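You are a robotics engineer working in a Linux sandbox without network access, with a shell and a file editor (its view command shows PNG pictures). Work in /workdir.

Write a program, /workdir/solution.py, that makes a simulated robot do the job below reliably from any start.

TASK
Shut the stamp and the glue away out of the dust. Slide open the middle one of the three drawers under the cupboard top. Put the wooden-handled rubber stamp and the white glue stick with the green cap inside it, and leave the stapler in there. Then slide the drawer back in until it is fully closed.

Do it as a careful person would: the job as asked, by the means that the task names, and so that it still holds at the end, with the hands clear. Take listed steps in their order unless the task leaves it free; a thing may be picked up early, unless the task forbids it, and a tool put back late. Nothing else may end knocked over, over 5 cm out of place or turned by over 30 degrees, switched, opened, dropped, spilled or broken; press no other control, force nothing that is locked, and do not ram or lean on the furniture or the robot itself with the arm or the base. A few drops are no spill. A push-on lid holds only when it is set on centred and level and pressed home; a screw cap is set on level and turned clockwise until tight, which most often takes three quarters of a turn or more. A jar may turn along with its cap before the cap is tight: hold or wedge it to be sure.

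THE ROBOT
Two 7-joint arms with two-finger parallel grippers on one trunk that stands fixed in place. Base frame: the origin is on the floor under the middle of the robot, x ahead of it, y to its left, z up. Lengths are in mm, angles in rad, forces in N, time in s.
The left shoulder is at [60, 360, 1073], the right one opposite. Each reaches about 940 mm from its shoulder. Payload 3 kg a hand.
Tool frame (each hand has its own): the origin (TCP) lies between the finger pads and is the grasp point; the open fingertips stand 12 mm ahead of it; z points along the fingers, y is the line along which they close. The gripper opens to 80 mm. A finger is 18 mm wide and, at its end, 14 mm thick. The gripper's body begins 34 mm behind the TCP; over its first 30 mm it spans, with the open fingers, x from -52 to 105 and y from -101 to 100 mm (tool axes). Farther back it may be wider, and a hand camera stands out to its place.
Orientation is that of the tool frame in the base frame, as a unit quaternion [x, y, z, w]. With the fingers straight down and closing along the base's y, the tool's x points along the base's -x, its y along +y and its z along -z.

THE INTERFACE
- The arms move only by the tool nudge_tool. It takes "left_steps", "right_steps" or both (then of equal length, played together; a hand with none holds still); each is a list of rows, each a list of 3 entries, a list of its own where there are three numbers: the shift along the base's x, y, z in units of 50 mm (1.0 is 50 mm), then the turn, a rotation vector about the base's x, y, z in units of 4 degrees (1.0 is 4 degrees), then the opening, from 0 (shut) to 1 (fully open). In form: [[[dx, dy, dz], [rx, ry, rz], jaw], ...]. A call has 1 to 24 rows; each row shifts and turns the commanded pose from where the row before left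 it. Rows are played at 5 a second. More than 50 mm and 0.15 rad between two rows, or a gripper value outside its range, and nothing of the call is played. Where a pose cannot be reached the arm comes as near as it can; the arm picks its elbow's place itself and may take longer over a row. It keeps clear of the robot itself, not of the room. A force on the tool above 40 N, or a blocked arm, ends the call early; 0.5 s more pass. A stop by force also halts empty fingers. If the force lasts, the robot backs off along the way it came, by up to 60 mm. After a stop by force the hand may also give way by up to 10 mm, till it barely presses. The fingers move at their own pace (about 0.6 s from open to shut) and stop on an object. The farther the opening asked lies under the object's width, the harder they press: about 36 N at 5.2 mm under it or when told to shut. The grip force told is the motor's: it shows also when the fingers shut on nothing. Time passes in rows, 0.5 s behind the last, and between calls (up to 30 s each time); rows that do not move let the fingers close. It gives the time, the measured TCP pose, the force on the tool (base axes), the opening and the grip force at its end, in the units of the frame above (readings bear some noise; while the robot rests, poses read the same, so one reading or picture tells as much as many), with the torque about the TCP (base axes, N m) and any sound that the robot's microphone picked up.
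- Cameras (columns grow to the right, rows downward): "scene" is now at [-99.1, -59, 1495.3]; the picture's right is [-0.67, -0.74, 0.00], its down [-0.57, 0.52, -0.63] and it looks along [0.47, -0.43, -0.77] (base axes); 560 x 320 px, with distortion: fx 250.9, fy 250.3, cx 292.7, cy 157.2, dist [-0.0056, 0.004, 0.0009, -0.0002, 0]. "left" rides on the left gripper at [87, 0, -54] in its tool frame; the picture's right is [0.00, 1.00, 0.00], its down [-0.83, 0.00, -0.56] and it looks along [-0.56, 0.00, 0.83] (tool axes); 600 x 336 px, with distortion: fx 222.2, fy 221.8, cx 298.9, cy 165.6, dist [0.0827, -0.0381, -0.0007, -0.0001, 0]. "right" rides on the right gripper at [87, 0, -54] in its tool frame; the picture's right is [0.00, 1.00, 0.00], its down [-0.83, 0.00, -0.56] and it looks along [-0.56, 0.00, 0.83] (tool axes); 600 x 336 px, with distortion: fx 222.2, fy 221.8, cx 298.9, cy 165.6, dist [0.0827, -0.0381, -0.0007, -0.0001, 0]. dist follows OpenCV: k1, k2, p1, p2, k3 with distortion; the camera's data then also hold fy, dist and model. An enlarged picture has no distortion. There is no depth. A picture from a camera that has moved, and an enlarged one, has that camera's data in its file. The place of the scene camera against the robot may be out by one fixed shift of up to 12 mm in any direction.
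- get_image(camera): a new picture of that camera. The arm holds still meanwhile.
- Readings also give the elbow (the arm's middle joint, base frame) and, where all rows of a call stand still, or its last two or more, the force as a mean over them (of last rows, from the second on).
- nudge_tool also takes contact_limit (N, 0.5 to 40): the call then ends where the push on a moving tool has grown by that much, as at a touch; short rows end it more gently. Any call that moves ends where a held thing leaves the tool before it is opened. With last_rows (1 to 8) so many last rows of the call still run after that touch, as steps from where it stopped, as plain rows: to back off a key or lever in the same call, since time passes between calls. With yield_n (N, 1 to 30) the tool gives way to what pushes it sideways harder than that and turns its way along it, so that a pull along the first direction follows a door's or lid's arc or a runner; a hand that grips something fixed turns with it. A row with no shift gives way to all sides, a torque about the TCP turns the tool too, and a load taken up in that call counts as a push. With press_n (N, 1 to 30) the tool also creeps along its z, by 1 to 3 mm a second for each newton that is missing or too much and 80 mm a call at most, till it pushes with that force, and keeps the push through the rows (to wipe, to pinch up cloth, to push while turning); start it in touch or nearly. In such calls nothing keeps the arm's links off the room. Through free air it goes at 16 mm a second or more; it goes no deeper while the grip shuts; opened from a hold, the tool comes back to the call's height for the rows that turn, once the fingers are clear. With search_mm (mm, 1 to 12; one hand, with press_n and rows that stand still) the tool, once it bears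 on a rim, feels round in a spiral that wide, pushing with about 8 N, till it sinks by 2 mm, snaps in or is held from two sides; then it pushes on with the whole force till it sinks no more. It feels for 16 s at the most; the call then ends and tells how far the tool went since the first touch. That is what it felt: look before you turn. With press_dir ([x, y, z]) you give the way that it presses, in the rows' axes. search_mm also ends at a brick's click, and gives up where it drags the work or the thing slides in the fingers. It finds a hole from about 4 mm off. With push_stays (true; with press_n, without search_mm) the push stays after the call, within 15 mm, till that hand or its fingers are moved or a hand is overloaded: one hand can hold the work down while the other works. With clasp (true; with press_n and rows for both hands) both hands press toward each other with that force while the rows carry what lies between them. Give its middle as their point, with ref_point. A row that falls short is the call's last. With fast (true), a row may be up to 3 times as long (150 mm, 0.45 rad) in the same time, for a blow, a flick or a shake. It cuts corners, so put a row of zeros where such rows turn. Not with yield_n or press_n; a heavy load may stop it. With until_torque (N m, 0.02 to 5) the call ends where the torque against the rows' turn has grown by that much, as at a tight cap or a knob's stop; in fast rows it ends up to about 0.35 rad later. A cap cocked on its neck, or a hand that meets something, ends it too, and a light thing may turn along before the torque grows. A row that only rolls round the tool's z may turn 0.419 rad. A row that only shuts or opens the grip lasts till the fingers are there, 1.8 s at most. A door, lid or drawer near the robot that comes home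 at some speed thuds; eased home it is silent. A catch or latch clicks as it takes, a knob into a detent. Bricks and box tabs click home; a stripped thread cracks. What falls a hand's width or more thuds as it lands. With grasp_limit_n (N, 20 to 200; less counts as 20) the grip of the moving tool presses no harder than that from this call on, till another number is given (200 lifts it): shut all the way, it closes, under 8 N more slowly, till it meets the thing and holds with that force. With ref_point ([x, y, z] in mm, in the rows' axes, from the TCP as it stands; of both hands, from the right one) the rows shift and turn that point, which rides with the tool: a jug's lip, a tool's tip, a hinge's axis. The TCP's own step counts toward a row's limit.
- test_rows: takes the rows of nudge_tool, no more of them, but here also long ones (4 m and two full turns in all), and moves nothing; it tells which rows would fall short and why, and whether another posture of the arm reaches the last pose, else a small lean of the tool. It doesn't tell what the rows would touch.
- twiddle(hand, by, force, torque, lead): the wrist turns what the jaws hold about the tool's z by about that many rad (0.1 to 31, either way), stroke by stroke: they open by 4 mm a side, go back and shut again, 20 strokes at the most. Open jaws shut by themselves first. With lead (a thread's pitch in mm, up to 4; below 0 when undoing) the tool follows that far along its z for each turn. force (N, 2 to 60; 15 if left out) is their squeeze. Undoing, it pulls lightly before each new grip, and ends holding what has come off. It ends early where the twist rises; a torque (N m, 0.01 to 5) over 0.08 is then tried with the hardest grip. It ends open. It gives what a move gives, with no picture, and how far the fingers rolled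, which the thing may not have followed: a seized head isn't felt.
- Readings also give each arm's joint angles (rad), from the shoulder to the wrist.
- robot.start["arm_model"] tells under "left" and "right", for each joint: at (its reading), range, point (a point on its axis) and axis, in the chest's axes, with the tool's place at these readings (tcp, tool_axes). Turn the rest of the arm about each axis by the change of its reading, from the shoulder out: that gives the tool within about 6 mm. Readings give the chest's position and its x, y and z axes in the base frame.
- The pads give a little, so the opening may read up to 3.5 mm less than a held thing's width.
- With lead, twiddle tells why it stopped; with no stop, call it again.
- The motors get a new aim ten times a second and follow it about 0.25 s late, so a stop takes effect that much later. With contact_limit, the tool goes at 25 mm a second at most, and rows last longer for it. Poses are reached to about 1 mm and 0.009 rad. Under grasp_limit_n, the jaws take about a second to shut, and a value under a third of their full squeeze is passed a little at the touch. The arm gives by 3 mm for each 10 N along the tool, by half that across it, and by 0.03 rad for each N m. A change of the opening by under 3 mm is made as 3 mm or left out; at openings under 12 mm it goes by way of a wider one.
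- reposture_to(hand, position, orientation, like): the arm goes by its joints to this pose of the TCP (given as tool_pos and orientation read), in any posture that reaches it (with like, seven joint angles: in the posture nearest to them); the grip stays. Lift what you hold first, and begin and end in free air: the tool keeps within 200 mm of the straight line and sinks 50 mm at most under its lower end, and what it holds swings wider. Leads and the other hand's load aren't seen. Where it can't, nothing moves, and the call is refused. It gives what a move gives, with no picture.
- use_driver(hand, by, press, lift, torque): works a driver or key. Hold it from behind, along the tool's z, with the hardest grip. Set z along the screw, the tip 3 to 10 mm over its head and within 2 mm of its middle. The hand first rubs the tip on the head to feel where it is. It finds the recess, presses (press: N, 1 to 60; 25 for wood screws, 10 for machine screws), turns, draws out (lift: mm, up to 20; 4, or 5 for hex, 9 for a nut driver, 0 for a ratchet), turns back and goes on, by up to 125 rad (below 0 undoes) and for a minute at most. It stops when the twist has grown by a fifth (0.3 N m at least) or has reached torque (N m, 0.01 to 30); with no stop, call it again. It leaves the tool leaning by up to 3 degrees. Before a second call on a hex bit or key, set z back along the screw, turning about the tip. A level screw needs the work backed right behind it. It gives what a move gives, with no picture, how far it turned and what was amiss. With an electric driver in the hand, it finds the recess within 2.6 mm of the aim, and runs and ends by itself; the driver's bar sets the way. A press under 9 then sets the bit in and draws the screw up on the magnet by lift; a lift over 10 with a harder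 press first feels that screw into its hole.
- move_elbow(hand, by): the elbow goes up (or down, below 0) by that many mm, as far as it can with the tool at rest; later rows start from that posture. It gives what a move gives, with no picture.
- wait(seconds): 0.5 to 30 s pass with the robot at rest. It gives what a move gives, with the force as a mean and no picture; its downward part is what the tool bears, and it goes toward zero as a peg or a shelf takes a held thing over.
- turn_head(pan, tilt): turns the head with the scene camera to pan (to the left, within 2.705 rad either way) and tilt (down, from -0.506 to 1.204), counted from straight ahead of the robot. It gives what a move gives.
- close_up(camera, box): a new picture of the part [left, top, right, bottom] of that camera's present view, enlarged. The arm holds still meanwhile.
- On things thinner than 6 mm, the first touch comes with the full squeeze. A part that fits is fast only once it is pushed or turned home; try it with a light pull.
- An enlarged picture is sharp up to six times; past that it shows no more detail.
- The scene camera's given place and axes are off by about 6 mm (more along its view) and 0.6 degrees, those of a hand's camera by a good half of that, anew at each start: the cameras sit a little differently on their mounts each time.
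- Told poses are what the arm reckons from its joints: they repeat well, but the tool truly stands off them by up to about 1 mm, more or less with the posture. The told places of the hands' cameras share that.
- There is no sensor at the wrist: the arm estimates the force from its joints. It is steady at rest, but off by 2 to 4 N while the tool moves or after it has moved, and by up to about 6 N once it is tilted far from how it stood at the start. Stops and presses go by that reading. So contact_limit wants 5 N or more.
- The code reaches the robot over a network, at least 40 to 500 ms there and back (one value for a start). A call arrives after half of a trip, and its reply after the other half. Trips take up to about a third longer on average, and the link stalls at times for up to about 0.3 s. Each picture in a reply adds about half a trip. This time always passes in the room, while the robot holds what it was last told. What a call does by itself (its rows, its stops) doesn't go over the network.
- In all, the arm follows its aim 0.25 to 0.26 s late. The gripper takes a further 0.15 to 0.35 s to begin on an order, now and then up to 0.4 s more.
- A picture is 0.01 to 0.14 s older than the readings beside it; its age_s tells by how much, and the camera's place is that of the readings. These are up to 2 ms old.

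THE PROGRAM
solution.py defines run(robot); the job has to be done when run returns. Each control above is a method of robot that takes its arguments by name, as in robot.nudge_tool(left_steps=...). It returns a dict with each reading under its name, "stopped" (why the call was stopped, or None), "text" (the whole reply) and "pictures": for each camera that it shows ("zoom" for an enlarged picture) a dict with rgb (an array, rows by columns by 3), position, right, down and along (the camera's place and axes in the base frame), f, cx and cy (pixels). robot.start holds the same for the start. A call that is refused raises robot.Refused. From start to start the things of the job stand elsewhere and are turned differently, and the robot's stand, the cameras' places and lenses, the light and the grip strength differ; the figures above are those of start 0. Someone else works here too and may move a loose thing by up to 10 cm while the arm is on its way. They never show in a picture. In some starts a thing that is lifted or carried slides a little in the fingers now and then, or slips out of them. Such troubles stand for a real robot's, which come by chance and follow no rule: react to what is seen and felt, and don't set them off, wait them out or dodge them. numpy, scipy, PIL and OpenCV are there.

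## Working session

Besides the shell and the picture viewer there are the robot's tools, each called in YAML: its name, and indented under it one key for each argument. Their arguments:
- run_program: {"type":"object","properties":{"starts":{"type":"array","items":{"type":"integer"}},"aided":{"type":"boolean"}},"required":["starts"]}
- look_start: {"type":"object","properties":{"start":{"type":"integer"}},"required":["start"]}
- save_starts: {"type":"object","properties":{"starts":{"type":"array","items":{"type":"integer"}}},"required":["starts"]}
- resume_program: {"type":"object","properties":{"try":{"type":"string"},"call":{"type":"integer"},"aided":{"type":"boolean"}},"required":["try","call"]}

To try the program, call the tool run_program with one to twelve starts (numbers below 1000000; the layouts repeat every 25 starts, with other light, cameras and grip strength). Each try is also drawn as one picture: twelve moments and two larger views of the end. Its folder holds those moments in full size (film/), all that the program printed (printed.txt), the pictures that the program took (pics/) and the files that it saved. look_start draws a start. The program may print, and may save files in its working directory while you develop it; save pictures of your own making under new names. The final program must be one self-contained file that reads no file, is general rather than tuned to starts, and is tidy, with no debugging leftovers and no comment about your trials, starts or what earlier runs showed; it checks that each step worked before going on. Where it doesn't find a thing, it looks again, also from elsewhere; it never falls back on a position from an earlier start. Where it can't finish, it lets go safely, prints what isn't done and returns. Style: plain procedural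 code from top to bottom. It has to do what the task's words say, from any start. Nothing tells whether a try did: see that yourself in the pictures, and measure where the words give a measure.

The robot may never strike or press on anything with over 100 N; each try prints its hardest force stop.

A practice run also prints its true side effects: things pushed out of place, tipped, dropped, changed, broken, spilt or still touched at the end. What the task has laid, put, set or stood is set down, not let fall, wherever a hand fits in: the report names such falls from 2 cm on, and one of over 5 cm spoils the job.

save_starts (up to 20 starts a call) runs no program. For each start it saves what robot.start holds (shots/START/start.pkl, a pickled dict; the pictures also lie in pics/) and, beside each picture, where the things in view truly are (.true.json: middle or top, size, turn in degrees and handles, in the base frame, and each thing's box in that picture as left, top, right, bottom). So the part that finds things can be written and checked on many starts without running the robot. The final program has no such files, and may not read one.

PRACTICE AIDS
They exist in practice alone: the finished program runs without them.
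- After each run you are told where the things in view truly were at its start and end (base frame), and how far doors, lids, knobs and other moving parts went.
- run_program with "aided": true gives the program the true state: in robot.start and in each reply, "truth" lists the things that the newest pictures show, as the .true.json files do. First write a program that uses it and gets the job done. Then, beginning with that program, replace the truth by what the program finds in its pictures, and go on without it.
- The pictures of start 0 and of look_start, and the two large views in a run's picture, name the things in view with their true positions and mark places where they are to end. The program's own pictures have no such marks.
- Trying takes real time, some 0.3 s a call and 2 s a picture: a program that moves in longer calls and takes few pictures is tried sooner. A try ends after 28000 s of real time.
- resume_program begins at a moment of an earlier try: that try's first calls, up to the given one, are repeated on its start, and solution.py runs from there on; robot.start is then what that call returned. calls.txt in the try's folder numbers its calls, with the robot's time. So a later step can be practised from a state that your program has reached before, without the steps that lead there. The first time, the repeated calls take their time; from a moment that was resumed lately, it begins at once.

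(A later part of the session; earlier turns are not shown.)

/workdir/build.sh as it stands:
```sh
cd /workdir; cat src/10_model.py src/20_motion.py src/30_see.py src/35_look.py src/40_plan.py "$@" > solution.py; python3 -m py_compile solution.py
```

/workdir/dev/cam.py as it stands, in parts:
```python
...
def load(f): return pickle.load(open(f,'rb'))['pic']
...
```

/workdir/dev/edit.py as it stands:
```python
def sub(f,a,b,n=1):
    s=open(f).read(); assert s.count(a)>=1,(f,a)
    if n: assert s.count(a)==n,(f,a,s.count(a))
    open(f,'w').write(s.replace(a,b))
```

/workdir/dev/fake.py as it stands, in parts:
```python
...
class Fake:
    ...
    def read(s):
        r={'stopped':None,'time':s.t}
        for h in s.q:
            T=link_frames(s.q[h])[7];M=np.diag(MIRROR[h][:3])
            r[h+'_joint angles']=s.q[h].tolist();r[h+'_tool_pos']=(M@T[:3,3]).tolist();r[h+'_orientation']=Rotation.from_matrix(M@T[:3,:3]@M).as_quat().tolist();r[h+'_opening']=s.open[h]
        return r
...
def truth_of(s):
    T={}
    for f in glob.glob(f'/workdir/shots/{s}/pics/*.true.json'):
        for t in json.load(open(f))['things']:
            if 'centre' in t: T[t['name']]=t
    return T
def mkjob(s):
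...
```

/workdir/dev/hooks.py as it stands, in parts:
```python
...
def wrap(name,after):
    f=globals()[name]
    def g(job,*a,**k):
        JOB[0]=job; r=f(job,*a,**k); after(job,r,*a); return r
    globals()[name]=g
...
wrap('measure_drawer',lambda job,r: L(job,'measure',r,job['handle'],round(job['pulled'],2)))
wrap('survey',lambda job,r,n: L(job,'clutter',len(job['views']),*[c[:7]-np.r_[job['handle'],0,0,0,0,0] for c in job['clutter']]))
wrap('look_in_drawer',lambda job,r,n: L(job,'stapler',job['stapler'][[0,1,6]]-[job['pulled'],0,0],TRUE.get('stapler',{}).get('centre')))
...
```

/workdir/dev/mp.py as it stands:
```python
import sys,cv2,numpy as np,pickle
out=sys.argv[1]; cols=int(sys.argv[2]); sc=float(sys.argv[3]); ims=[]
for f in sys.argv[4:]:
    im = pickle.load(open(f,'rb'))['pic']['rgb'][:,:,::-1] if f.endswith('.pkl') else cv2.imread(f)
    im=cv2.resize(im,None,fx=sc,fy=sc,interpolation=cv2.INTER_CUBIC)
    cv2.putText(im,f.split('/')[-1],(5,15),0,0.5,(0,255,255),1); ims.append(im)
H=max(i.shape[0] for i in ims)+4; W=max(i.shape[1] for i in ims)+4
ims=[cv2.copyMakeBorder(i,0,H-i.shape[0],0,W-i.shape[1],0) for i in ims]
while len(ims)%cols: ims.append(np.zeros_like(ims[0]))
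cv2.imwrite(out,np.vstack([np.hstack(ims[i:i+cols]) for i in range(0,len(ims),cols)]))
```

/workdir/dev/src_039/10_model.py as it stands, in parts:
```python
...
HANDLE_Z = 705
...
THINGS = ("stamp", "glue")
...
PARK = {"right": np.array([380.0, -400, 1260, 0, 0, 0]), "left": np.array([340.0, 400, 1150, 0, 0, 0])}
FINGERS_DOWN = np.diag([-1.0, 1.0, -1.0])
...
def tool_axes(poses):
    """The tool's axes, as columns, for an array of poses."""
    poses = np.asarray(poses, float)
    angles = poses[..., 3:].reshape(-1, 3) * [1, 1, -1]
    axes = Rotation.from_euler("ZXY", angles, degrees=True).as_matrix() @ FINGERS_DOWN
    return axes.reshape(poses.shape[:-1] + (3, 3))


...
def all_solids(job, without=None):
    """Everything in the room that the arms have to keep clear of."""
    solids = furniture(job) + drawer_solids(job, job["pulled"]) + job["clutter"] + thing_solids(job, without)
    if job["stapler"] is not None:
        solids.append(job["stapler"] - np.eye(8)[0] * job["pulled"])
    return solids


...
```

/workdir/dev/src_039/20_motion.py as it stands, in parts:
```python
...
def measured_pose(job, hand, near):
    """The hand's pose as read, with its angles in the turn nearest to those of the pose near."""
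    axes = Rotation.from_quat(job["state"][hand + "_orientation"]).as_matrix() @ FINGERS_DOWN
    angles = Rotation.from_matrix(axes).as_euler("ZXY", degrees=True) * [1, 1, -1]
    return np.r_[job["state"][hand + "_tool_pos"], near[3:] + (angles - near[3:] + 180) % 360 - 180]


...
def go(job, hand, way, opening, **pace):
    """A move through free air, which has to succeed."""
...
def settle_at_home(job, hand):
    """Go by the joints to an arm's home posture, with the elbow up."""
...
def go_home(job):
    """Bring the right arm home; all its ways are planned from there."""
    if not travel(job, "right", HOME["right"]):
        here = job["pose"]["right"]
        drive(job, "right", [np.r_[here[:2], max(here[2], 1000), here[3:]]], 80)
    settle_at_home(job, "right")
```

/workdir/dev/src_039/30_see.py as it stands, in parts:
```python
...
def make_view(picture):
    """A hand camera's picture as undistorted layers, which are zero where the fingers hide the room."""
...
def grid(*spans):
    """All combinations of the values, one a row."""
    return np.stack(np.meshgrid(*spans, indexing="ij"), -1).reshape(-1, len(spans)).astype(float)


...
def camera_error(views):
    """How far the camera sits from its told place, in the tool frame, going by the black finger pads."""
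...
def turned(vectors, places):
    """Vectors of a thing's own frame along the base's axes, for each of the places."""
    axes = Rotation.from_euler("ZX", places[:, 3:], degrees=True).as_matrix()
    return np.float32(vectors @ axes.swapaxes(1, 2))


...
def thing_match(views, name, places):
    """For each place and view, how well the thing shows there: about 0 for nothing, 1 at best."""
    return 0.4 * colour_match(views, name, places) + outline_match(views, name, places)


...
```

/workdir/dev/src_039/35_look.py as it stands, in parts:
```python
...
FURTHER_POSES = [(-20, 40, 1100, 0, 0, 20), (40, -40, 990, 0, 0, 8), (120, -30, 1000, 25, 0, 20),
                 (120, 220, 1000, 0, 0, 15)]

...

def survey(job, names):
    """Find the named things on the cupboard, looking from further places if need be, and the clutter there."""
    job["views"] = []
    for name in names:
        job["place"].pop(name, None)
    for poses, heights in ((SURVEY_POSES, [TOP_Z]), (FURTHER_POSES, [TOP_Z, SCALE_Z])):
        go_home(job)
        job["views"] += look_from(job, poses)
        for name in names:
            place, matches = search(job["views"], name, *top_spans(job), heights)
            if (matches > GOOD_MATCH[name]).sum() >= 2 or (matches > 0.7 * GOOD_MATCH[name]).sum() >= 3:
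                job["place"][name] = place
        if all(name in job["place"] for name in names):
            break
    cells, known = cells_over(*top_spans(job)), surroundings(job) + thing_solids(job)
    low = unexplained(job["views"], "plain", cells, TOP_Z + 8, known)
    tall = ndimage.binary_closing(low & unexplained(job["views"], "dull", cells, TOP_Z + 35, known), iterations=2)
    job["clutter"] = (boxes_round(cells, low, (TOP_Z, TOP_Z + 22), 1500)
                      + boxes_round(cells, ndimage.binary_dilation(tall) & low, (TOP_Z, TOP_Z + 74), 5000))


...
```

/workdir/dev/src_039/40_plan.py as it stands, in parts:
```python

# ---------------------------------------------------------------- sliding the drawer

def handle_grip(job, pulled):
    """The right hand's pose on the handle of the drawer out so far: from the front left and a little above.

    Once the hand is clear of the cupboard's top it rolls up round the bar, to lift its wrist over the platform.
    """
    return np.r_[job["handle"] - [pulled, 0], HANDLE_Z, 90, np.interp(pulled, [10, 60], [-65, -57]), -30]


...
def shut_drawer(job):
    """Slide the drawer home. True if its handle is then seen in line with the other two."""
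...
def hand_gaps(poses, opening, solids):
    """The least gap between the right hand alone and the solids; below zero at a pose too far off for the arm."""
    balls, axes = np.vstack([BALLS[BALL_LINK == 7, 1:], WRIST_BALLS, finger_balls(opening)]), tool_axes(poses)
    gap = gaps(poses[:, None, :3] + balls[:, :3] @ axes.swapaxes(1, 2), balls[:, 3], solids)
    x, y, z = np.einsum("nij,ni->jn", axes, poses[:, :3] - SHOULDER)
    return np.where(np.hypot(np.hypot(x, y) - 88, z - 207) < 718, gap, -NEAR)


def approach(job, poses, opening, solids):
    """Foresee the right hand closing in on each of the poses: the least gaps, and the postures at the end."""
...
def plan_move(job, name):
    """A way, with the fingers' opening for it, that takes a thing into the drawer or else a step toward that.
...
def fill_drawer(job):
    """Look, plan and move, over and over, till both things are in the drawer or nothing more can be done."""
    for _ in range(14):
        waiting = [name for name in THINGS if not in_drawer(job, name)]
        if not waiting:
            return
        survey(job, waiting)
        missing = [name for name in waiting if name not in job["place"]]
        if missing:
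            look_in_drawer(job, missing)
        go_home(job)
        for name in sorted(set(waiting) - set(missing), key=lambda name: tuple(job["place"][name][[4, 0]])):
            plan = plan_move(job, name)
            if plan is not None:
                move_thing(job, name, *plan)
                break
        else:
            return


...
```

```bash
cd /workdir && sh build.sh && cat runs/039_start165/pics/105_right.json | head -c 900; echo; cat > dev/n6.py <<'E'
import sys
exec(open('/workdir/dev/fake.py').read())
exec(open('/workdir/src/30_see.py').read());exec(open('/workdir/src/35_look.py').read())
from PIL import Image
def pic(n,run='039_start165'):
    d=json.load(open(f'/workdir/runs/{run}/pics/{n:03d}_right.json'));d['rgb']=np.array(Image.open(f'/workdir/runs/{run}/pics/{n:03d}_right.png').convert('RGB'));return d
print(truth_of(15)['tape dispenser'])
def view(n):
    d=pic(n);v=make_view(d)
    ax=np.array([d['right'],d['down'],d['along']]).T@np.linalg.inv(np.array([[0,1,0],[-.83,0,-.56],[-.56,0,.83]]).T)
    R=Rotation.from_matrix(ax);a=Rotation.from_matrix(R.as_matrix()@FINGERS_DOWN).as_euler('ZXY',degrees=True)*[1,1,-1]
    v['pose']=np.r_[d['position']-R.apply([87,0,-54]),a];return v
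err=camera_error([view(6),view(8)]);print(err)
job=mkjob(15);job['place']={};job['pulled']=275
go(job,'left',[PARK['left']],80);settle_at_home(job,'right')
V=[[102,105,107],[112,114,116,118]]
def look_from(job,poses,x=0):
    vs=[view(n) for n in V.pop(0)]
    for v in vs: v['eye']+=tool_axes(v['pose'])@err
    return vs
survey(job,['stamp']);print(job['place'],[c-np.r_[job['handle'],0,0,0,0,0,0] for c in job['clutter']])
print(thing_match(job['views'],'stamp',job['place']['stamp'][None]))
job.update(failed=[],been={'stamp':[]},rests={'stamp':0})
pickle.dump({k:v for k,v in job.items() if k not in('views','robot')},open('/workdir/dev/job165.pkl','wb'))
print(plan_move(job,'stamp'))
E
OMP_NUM_THREADS=1 python3 dev/n6.py
```

```text
{"position": [749.0, -204.7, 1031.3], "right": [-0.0016, 1.0, -0.0023], "down": [0.5822, 0.0029, 0.813], "along": [0.813, -0.0001, -0.5822], "f": 222.2, "cx": 298.9, "cy": 165.6, "fy": 221.8, "dist": [0.0827, -0.0381, -0.0007, -0.0001, 0], "model": "radial", "age_s": 0.085}
{'name': 'tape dispenser', 'centre': [790.0, -270.0, 836.0], 'size': [150.0, 58.0, 72.0], 'yaw': -90.0, 'tilt': 0, 'foot_top_z': [800.0, 872.0], 'box': [89, 192, 194, 241]}
[-2.2  4.1  3.8]
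{'stamp': array([ 891.6, -238.2,  815. ,  330. ,   90. ])} [array([171.5, 283.5, 811. , 115. ,  75. ,  11. ,  -0. ,   0. ]), array([121.5, -24. , 811. ,  77.5,  40. ,  11. ,  90. ,   0. ]), array([371.5, 276. , 811. ,  57.5,  40. ,  11. ,  90. ,   0. ]), array([119. , -21.5, 837. ,  75. ,  37.5,  37. ,  90. ,   0. ])]
[[0.2 0.5 0.3 0.1 0.1 0.5 0.4]]
None
```

```bash
cd /workdir && cat > dev/n7.py <<'E'
import sys
exec(open('/workdir/dev/fake.py').read())
exec(open('/workdir/src/30_see.py').read());exec(open('/workdir/src/35_look.py').read())
job=pickle.load(open('/workdir/dev/job165.pkl','rb'));h=job['handle']
place=job['place']['stamp']
for label,cl in (('seen',job['clutter']),('true',[job['clutter'][0],box((h[0]+82,h[0]+140),(h[1]-100,h[1]+50),(800,872))])):
    job['clutter']=cl;solids=all_solids(job,'stamp')
    for z in (18,24,30):
      for rolls in ([0,-8,8],[-16,16],[-24,24]):
        which,half,skew,roll,tilt=grid(range(3),range(-3,3),np.arange(-60,61,7.5),rolls,np.arange(-60,61,4)).T
        across,along,yaw=np.array(LYING_GRIPS['stamp'],float)[which.astype(int)].T
        pts=place[:3]+turned(np.c_[across,0*along,along],place[None])[0]
        G=np.c_[pts[:,:2],800+z+0*yaw,place[3]%180+yaw+180*half+skew,roll,tilt];k=np.abs(G[:,3]-70)<190
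        G,which,skew=G[k],which[k],skew[k]
        g=hand_gaps(G,66,solids);o=np.argsort(-g)[:300]
        a,_=approach(job,G[o],66,solids);b=np.argsort(-a)[:2]
        print(label,z,rolls,(g>0.5).sum(),(a>0.5).sum(),[(round(float(a[i]),1),int(which[o[i]]),skew[o[i]],G[o[i],3:].tolist()) for i in b])
E
OMP_NUM_THREADS=1 python3 dev/n7.py
```

```text
seen 18 [0, -8, 8] 0 0 [(-3.7, 2, np.float64(52.5), [202.5, -8.0, -20.0]), (-5.2, 2, np.float64(52.5), [202.5, 8.0, -16.0])]
seen 18 [-16, 16] 0 0 [(-5.8, 2, np.float64(15.0), [165.0, -16.0, -12.0]), (-7.0, 2, np.float64(30.0), [180.0, -16.0, -16.0])]
seen 18 [-24, 24] 0 0 [(-9.0, 2, np.float64(7.5), [157.5, -24.0, -8.0]), (-9.0, 2, np.float64(52.5), [202.5, 24.0, -12.0])]
seen 24 [0, -8, 8] 2 0 [(-2.0, 2, np.float64(52.5), [202.5, 8.0, -16.0]), (-2.1, 2, np.float64(37.5), [187.5, 0.0, -16.0])]
seen 24 [-16, 16] 0 0 [(-0.2, 2, np.float64(15.0), [165.0, -16.0, -12.0]), (-4.1, 2, np.float64(30.0), [180.0, -16.0, -16.0])]
seen 24 [-24, 24] 0 0 [(-4.8, 2, np.float64(52.5), [202.5, 24.0, -12.0]), (-4.8, 2, np.float64(15.0), [165.0, -24.0, -12.0])]
seen 30 [0, -8, 8] 5 1 [(1.0, 2, np.float64(52.5), [202.5, -8.0, -20.0]), (0.2, 2, np.float64(52.5), [202.5, 8.0, -16.0])]
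seen 30 [-16, 16] 2 0 [(-0.2, 2, np.float64(15.0), [165.0, -16.0, -12.0]), (-1.8, 2, np.float64(30.0), [180.0, -16.0, -16.0])]
seen 30 [-24, 24] 1 0 [(-1.9, 2, np.float64(52.5), [202.5, 24.0, -12.0]), (-4.3, 2, np.float64(45.0), [195.0, 24.0, -16.0])]
true 18 [0, -8, 8] 25 15 [(5.3, 2, np.float64(52.5), [202.5, 0.0, -24.0]), (5.3, 2, np.float64(7.5), [157.5, 0.0, -24.0])]
true 18 [-16, 16] 0 0 [(-5.3, 2, np.float64(7.5), [157.5, 16.0, -32.0]), (-5.4, 2, np.float64(37.5), [187.5, -16.0, -28.0])]
true 18 [-24, 24] 0 0 [(-9.0, 1, np.float64(0.0), [-30.0, -24.0, 32.0]), (-9.0, 1, np.float64(0.0), [-30.0, -24.0, 36.0])]
true 24 [0, -8, 8] 80 57 [(11.2, 2, np.float64(52.5), [202.5, 0.0, -20.0]), (11.2, 2, np.float64(7.5), [157.5, 0.0, -20.0])]
true 24 [-16, 16] 16 1 [(0.6, 2, np.float64(15.0), [165.0, 16.0, -28.0]), (0.5, 2, np.float64(37.5), [187.5, -16.0, -24.0])]
true 24 [-24, 24] 0 0 [(-4.5, 1, np.float64(0.0), [-30.0, -24.0, 32.0]), (-4.5, 2, np.float64(22.5), [172.5, 24.0, -28.0])]
true 30 [0, -8, 8] 95 73 [(16.6, 2, np.float64(45.0), [195.0, 0.0, -16.0]), (15.2, 2, np.float64(37.5), [187.5, 0.0, -16.0])]
true 30 [-16, 16] 58 32 [(6.4, 2, np.float64(15.0), [165.0, -16.0, -20.0]), (6.4, 2, np.float64(30.0), [180.0, -16.0, -20.0])]
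true 30 [-24, 24] 48 11 [(1.4, 2, np.float64(30.0), [180.0, 24.0, -24.0]), (1.3, 2, np.float64(45.0), [195.0, 24.0, -20.0])]
```

```bash
cd /workdir && ls runs/039_start172/pics/*right.png | sed 's/.*pics.//; s/_right.png//' | tr '\n' ' '; echo; tail -n +46 runs/039_start172/calls.txt | awk '{printf "%s:%s:%s ",$1,$2,substr($4,1,3)}'; echo; echo; awk '{d=$2-p; p=$2; printf "%s:%.1f:%s ",$1,d,substr($4,1,3)}' runs/039_start170/calls.txt
```

```text
000 006 009 010 048 051 056 058 061 063 069 071 083 085 088 090 095 098 113 115 119 122 124 126 133 135 151 154 156 158 164 166 177 179 181 183 189 196 198 200 202 208 210 223 226 228 230 235 237 250 252 282 
46:100.7:nud 47:101.0:get 48:105.3:nud 49:106.7:rep 50:113.4:nud 51:113.7:get 52:117.0:nud 53:117.3:get 54:120.0:nud 55:122.4:nud 56:124.8:nud 57:126.4:nud 58:127.4:nud 59:131.6:nud 60:132.6:rep 61:134.4:nud 62:134.6:get 63:137.8:nud 64:138.1:get 65:142.2:nud 66:142.4:get 67:146.4:nud 68:146.7:get 69:151.2:nud 70:152.6:rep 71:158.8:nud 72:159.0:get 73:162.6:nud 74:162.9:get 75:165.9:nud 76:168.1:nud 77:170.5:nud 78:173.9:nud 79:177.5:nud 80:182.2:nud 81:184.0:nud 82:187.7:nud 83:192.0:nud 84:193.3:rep 85:195.1:nud 86:195.4:get 87:197.4:nud 88:197.7:get 89:200.4:nud 90:201.4:rep 91:203.2:nud 92:203.5:get 93:205.9:nud 94:206.2:get 95:210.3:nud 96:210.6:get 97:213.9:nud 98:214.2:get 99:217.8:nud 100:219.2:rep 101:226.9:nud 102:229.8:nud 103:230.1:get 104:233.3:nud 105:233.6:get 106:235.8:nud 107:238.1:nud 108:240.1:nud 109:242.5:nud 110:245.1:nud 111:246.6:nud 112:251.5:nud 113:253.5:nud 114:255.9:nud 115:261.6:nud 116:263.0:nud 117:264.9:rep 118:266.8:nud 119:267.0:get 120:269.5:nud 121:269.7:get 122:273.8:nud 123:274.1:get 124:277.3:nud 125:277.6:get 126:281.3:nud 127:282.7:rep 128:289.9:nud 129:291.5:nud 130:291.8:get 131:295.2:nud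 132:295.5:get 133:298.3:nud 134:300.4:nud 135:302.0:nud 136:303.5:nud 137:305.1:nud 138:311.0:nud 139:312.4:nud 140:313.4:rep 141:315.2:nud 142:315.6:get 143:318.0:nud 144:318.3:get 145:322.4:nud 146:322.7:get 147:325.9:nud 148:326.3:get 149:330.0:nud 150:331.4:rep 151:338.7:nud 152:340.3:nud 153:340.6:get 154:342.4:nud 155:348.1:nud 156:349.5:nud 157:350.5:rep 158:352.3:nud 159:352.7:get 160:355.8:nud 161:356.1:get 162:360.9:nud 163:361.2:get 164:364.4:nud 165:364.7:get 166:368.4:nud 167:369.8:rep 168:377.1:nud 169:378.6:nud 170:378.9:get 171:382.3:nud 172:382.6:get 173:385.4:nud 174:387.5:nud 175:389.7:nud 176:394.9:nud 177:395.9:nud 178:398.9:nud 179:400.9:nud 180:402.6:nud 181:406.8:nud 182:408.3:rep 183:410.1:nud 184:410.4:get 185:412.8:nud 186:413.1:get 187:417.2:nud 188:417.5:get 189:420.7:nud 190:421.0:get 191:424.7:nud 192:426.0:rep 193:433.7:nud 194:434.0:get 195:437.2:nud 196:437.5:get 197:440.1:nud 198:442.3:nud 199:444.7:nud 200:448.6:nud 201:452.2:nud 202:456.9:nud 203:458.9:nud 204:462.5:nud 205:466.4:nud 206:467.6:rep 207:469.5:nud 208:469.8:get 209:471.8:nud 210:472.0:get 211:474.3:nud 212:475.3:rep 213:478.0:nud 214:480.7:nud 215:481.7:rep 216:486.4:nud 217:488.6:nud 218:490.6:nud 219:496.0:nud 220:497.9:nud 221:502.7:nud 222:505.0:nud 223:507.7:nud 224:508.7:rep 225:514.3:nud 226:516.2:nud 227:518.1:nud 228:520.1:nud 229:525.3:nud 230:530.9:nud 231:533.6:nud 232:535.6:nud 233:537.0:nud 234:542.6:nud 235:544.9:nud 236:547.1:nud 237:547.4:get 238:549.8:nud 239:550.8:rep 

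1:2.8:nud 2:2.9:nud 3:2.1:rep 4:0.9:nud 5:0.2:get 6:2.6:nud 7:0.2:get 8:0.5:get 9:2.4:nud 10:0.9:rep 11:1.0:rep 12:5.5:nud 13:2.1:nud 14:1.9:nud 15:1.3:nud 16:5.5:nud 17:1.7:nud 18:1.3:nud 19:5.5:nud 20:2.0:nud 21:0.9:rep 22:2.7:nud 23:2.6:nud 24:1.1:rep 25:4.6:nud 26:2.1:nud 27:1.9:nud 28:5.3:nud 29:1.9:nud 30:4.7:nud 31:2.3:nud 32:2.6:nud 33:0.9:rep 34:1.8:nud 35:0.2:get 36:1.9:nud 37:0.2:get 38:1.9:nud 39:0.9:rep 40:2.0:nud 41:0.2:get 42:2.5:nud 43:0.2:get 44:3.9:nud 45:0.2:get 46:3.1:nud 47:0.2:get 48:4.3:nud 49:1.2:rep 50:5.8:nud 51:0.2:get 52:3.2:nud 53:0.2:get 54:2.6:nud 55:2.1:nud 56:2.3:nud 57:5.3:nud 58:3.5:nud 59:4.6:nud 60:1.9:nud 61:3.5:nud 62:3.9:nud 63:1.5:rep 64:1.7:nud 65:0.2:get 66:1.9:nud 67:0.2:get 68:2.3:nud 69:0.9:rep 70:1.8:nud 71:0.2:get 72:2.3:nud 73:0.2:get 74:3.9:nud 75:0.2:get 76:3.2:nud 77:0.2:get 78:3.9:nud 79:1.3:rep 80:6.7:nud 81:2.7:nud 82:0.2:get 83:3.4:nud 84:0.2:get 85:2.6:nud 86:2.1:nud 87:2.3:nud 88:4.9:nud 89:3.5:nud 90:4.6:nud 91:1.9:nud 92:3.5:nud 93:5.0:nud 94:1.0:rep 95:1.9:nud 96:0.2:get 97:2.0:nud 98:0.2:get 99:2.4:nud 100:1.0:rep 101:2.6:nud 102:2.7:nud 103:0.9:rep 104:4.6:nud 105:2.1:nud 106:2.1:nud 107:5.3:nud 108:1.9:nud 109:4.7:nud 110:2.3:nud 111:2.6:nud 112:0.9:rep 113:5.6:nud 114:1.9:nud 115:1.9:nud 116:1.9:nud 117:5.1:nud 118:5.5:nud 119:3.0:nud 120:1.7:nud 121:1.3:nud 122:5.5:nud 123:2.1:nud 124:2.2:nud 125:0.2:get 126:2.3:nud 127:1.0:rep 
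```

View /workdir/runs/039_start172/film.png

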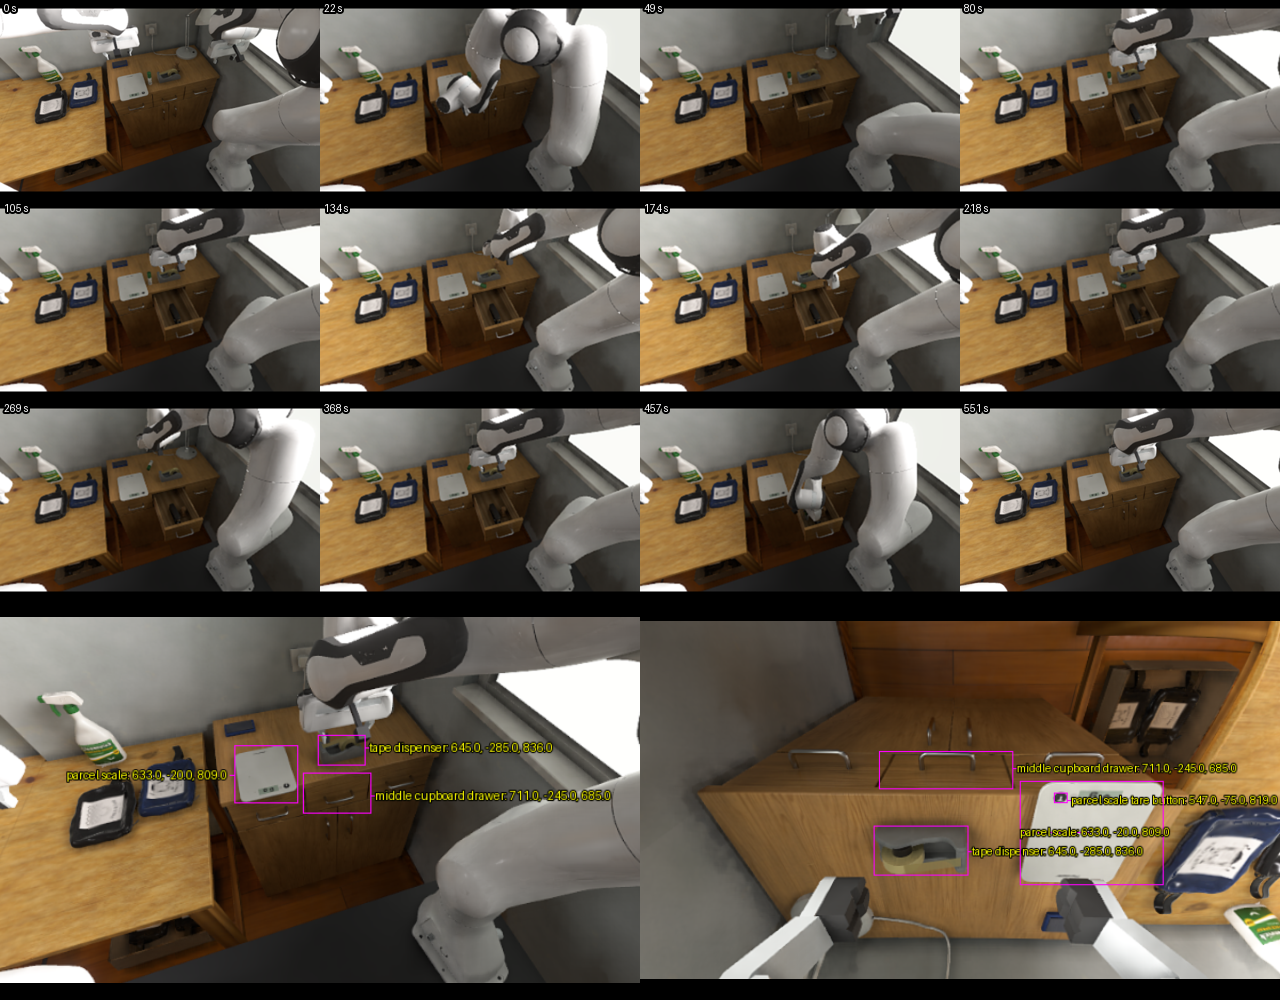

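```bash
cd /workdir && python3 dev/mp.py dev/a.png 4 0.65 runs/039_start172/pics/{056,069,071,083,095,098,119,133,135,151,164,166,177,189,196,208,210,223,235,237}_right.png
```

```text
(no output)
```

View /workdir/dev/a.png

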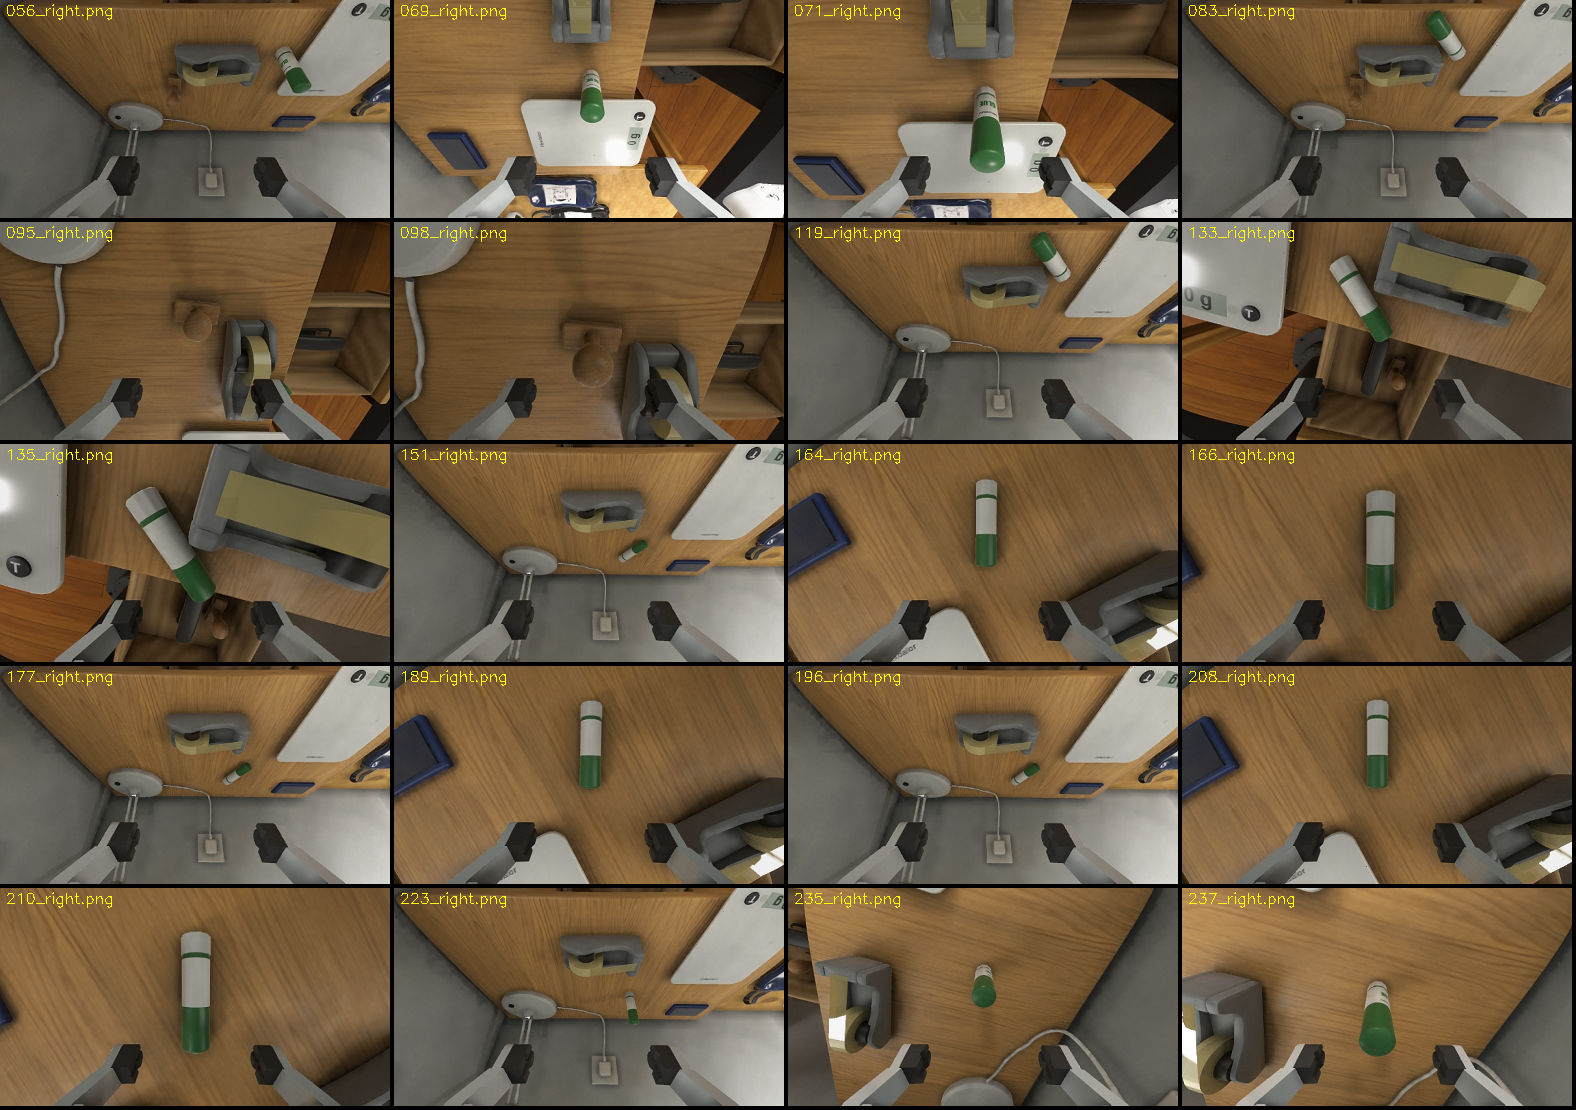

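```bash
cd /workdir && python3 - <<'E'
exec(open('dev/edit.py').read())
f='src/35_look.py'
sub(f,'''                 (120, 220, 1000, 0, 0, 15)]''','''                 (120, 220, 1000, 0, 0, 15), (170, 0, 1000, 180, 0, -25)]''')
sub(f,'''def survey(job, names):
    """Find the named things on the cupboard, looking from further places if need be, and the clutter there."""
''','''def survey(job, names, thorough=False):
    """Find the named things on the cupboard, and the clutter there.

    If a thing is not found, or to be thorough, the hand looks from further places and from behind the clutter.
    """
''')
sub(f,'        if all(name in job["place"] for name in names):','        if not thorough and all(name in job["place"] for name in names):')
f='src/40_plan.py'
sub(f,'''    for _ in range(14):
        waiting''','''    thorough = False
    for _ in range(14):
        waiting''')
sub(f,'        survey(job, waiting)\n','        survey(job, waiting, thorough)\n')
sub(f,'''                break
        else:
            return
''','''                break
        else:
            if thorough:
                return
            thorough = True
''')
sub(f,'[pulled, 0], HANDLE_Z, 90, np.interp','[pulled, 0], HANDLE_Z + SAG, 90, np.interp')
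sub(f,'''# ---------------------------------------------------------------- sliding the drawer

''','''# ---------------------------------------------------------------- sliding the drawer

SAG = 1.5   # reaching down to the handle, the hand ends so much lower than it is sent


''')
sub('dev/hooks.py',"wrap('survey',lambda job,r,n:","wrap('survey',lambda job,r,n,*t:")
E
cat > dev/res165.py <<'E'

def run(robot):
    job={"robot":robot,"state":robot.start,"pose":{},"handle":np.array([679.,-245]),"pulled":275,"open_by":278,"handover":278,"camera_error":np.array([-2.2,4.1,3.8]),"views":[],
     "place":{"glue":np.array([579.,-185,649,0,0])},"stapler":np.array([864.,-245,678.5,75,19,29.5,0,0]),"clutter":[],"carrying":False,"doubted":np.zeros(3),"failed":[],"been":{"stamp":[],"glue":[]},"rests":dict.fromkeys(THINGS,0)}
    for hand in ("left","right"): job["pose"][hand]=measured_pose(job,hand,np.zeros(6))
    fill_drawer(job);shut_drawer(job);go_home(job)
E
sh build.sh dev/hooks.py; cat dev/res165.py >> solution.py; awk 'length>120' src/*.py
```

```text
(no output)
```

resume_program:
  try: "039_start165"
  call: 78
  aided: true

```text
start 165: the program ran to its end; ended at 345 s after 84 calls; force stops 0; side effects: none; picture: runs/041_start165/film.png
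truly, at the start (base frame, mm): middle cupboard drawer middle [861.0, -245.0, 685.0], slid to 0.0 (shut 0.0, open 290.0); rubber stamp middle [902.0, -256.0, 839.0], turned -72.0 degrees; glue stick middle [768.0, -153.0, 848.0], turned -109.0 degrees; tape dispenser middle [790.0, -270.0, 836.0], turned -90.0 degrees; parcel scale tare button middle [754.0, -12.0, 819.0], slid to -0.0 (shut 0.0, open 2.0)
truly, at the end (base frame, mm): middle cupboard drawer middle [861.0, -245.0, 685.0], slid to -0.0 (shut 0.0, open 290.0); rubber stamp middle [962.0, -296.0, 816.0], turned 141.0 degrees; glue stick middle [853.0, -185.0, 697.0], turned -124.0 degrees; tape dispenser middle [790.0, -270.0, 836.0], turned -90.0 degrees
truly, parts that move: middle cupboard drawer slides from 0 (shut) to 290 (open) mm: 0 at the start, 0 to 274.8 on the way, -0 at the end; parcel scale tare button slides from 0 (shut) to 2 (open) mm: -0 at the start, -0 to -0 on the way, -0 at the end; desk lamp switch slides from 0 (shut) to 2 (open) mm: -0 at the start, -0 to -0 on the way, -0 at the end; right cupboard drawer slides from 0 (shut) to 290 (open) mm: 0 at the start, 0 to 0 on the way, 0 at the end; left cupboard drawer slides from 0 (shut) to 290 (open) mm: 0 at the start, 0 to 0 on the way, 0 at the end; stapler arm turns from 0 (shut) to 9 (open) degrees: -0 at the start, -0 to -0 on the way, -0 at the end; left cupboard door turns from 0 (shut) to 90 (open) degrees: 0 at the start, 0 to 0 on the way, 0 at the end; right cupboard door turns from 0 (shut) to 90 (open) degrees: 0 at the start, 0 to 0 on the way, 0 at the end
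  MOVED 222 g rubber stamp [868.0, -270.0, 816.0] [876.0, -285.0, 816.0] 90
S   STOP 225.0 ['drive', 'rise', 'lift'] [901.7, -253.0, 930.8] stopped in row 8 (right hand): the held thing left the tool; the commanded pose is now the measured one
  SOUND 326.3 ['drive', 'slide_by_handle', 'shut_drawer'] ['heard: thud']
shut True 0.7 t 340
```

```bash
cd /workdir && ls && ls runs | tail -5 && grep -v ' mv ' runs/041_start165/log.txt | tail -60
```

```text
__pycache__
build.sh
dev
pics
runs
shots
solution.py
src
start0
039_start170
039_start171
039_start172
040_start165
041_start165
161 NOWAY right [ 849. -205. 1010.    0.    0.   20.] [ 799.  -95. 1040.  -70.    0.   -2.]
163 search survey stamp [ 890.8 -238.2  815.   331.    90. ] 0.16 0.46 0.31 err [ 3.9 -2.3 -1. ] 2 tilt 89
189 search survey stamp [ 888.4 -235.4  815.   333.    90. ] 0.07 0.49 0.30 0.08 0.04 0.47 0.36 0.12 err [ 2.7 -0.1 -1. ] 4 tilt 89
189 clutter 8 [169.  283.5 811.  117.5  75.   11.    0. ] [371.5 276.  811.   57.5  40.   11.   90. ] [109.  -24.  811.   77.5  27.5  11.   90. ] [109.  -21.5 837.   75.   27.5  37.   90. ]
204 plan stamp ([903.0, -253.0, 818.0, 183.0, 0.0, -16.0], [782.0, -154.0, 818.0, 80.0, 0.0, -16.0], 4, 66)
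212 search still_there stamp [ 900.2 -251.   815.   308.    90. ] 0.45 err [ 1.5 -5.  -1. ] -21 tilt 89
212 still stamp True err [ 2.7 -1.6 -1. ] 0 tilt 89
216 search still_there stamp [ 886.8 -235.2  815.   328.    90. ] 0.48 err [-1.9  1.7 -1. ] -1 tilt 89
216 still stamp True err [ 2.5 -1.3 -1. ] -1 tilt 89
222 pick stamp True 16.5
241 NOWAY right [ 849. -205. 1010.    0.    0.   20.] [ 799.  -95. 1040.  -70.    0.   -2.]
244 search survey stamp [ 988.6 -267.2  815.   320.    90. ] 0.61 0.50 0.45 err [ 1.5 -1.1 -1. ] -1 tilt 89
244 clutter 3 [169.  281.  811.  117.5  77.5  11.    0. ] [121.5 -24.  811.   77.5  40.   11.   90. ] [371.5 273.5 811.   60.   40.   11.   90. ] [119.  -24.  837.   77.5  37.5  37.   90. ]
250 plan stamp None
257 NOWAY right [ 849. -205. 1010.    0.    0.   20.] [ 799.  -95. 1040.  -70.    0.   -2.]
260 search survey stamp [ 987.8 -266.8  815.   320.    90. ] 0.61 0.53 0.47 err [ 0.7 -0.7 -1. ] -1 tilt 89
284 search survey stamp [ 988.2 -266.8  815.   320.    90. ] 0.61 0.53 0.47 0.53 0.61 0.59 0.50 0.24 err [ 1.1 -0.7 -1. ] -1 tilt 89
284 clutter 8 [161.5 283.5 811.  110.   75.   11.    0. ] [374.  276.  811.   57.5  42.5  11.   90. ] [109.  -24.  811.   77.5  27.5  11.   90. ] [109.  -21.5 837.   75.   27.5  37.   90. ]
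299 plan stamp None
340 measure True [ 679.8 -244.8] 0.71
```

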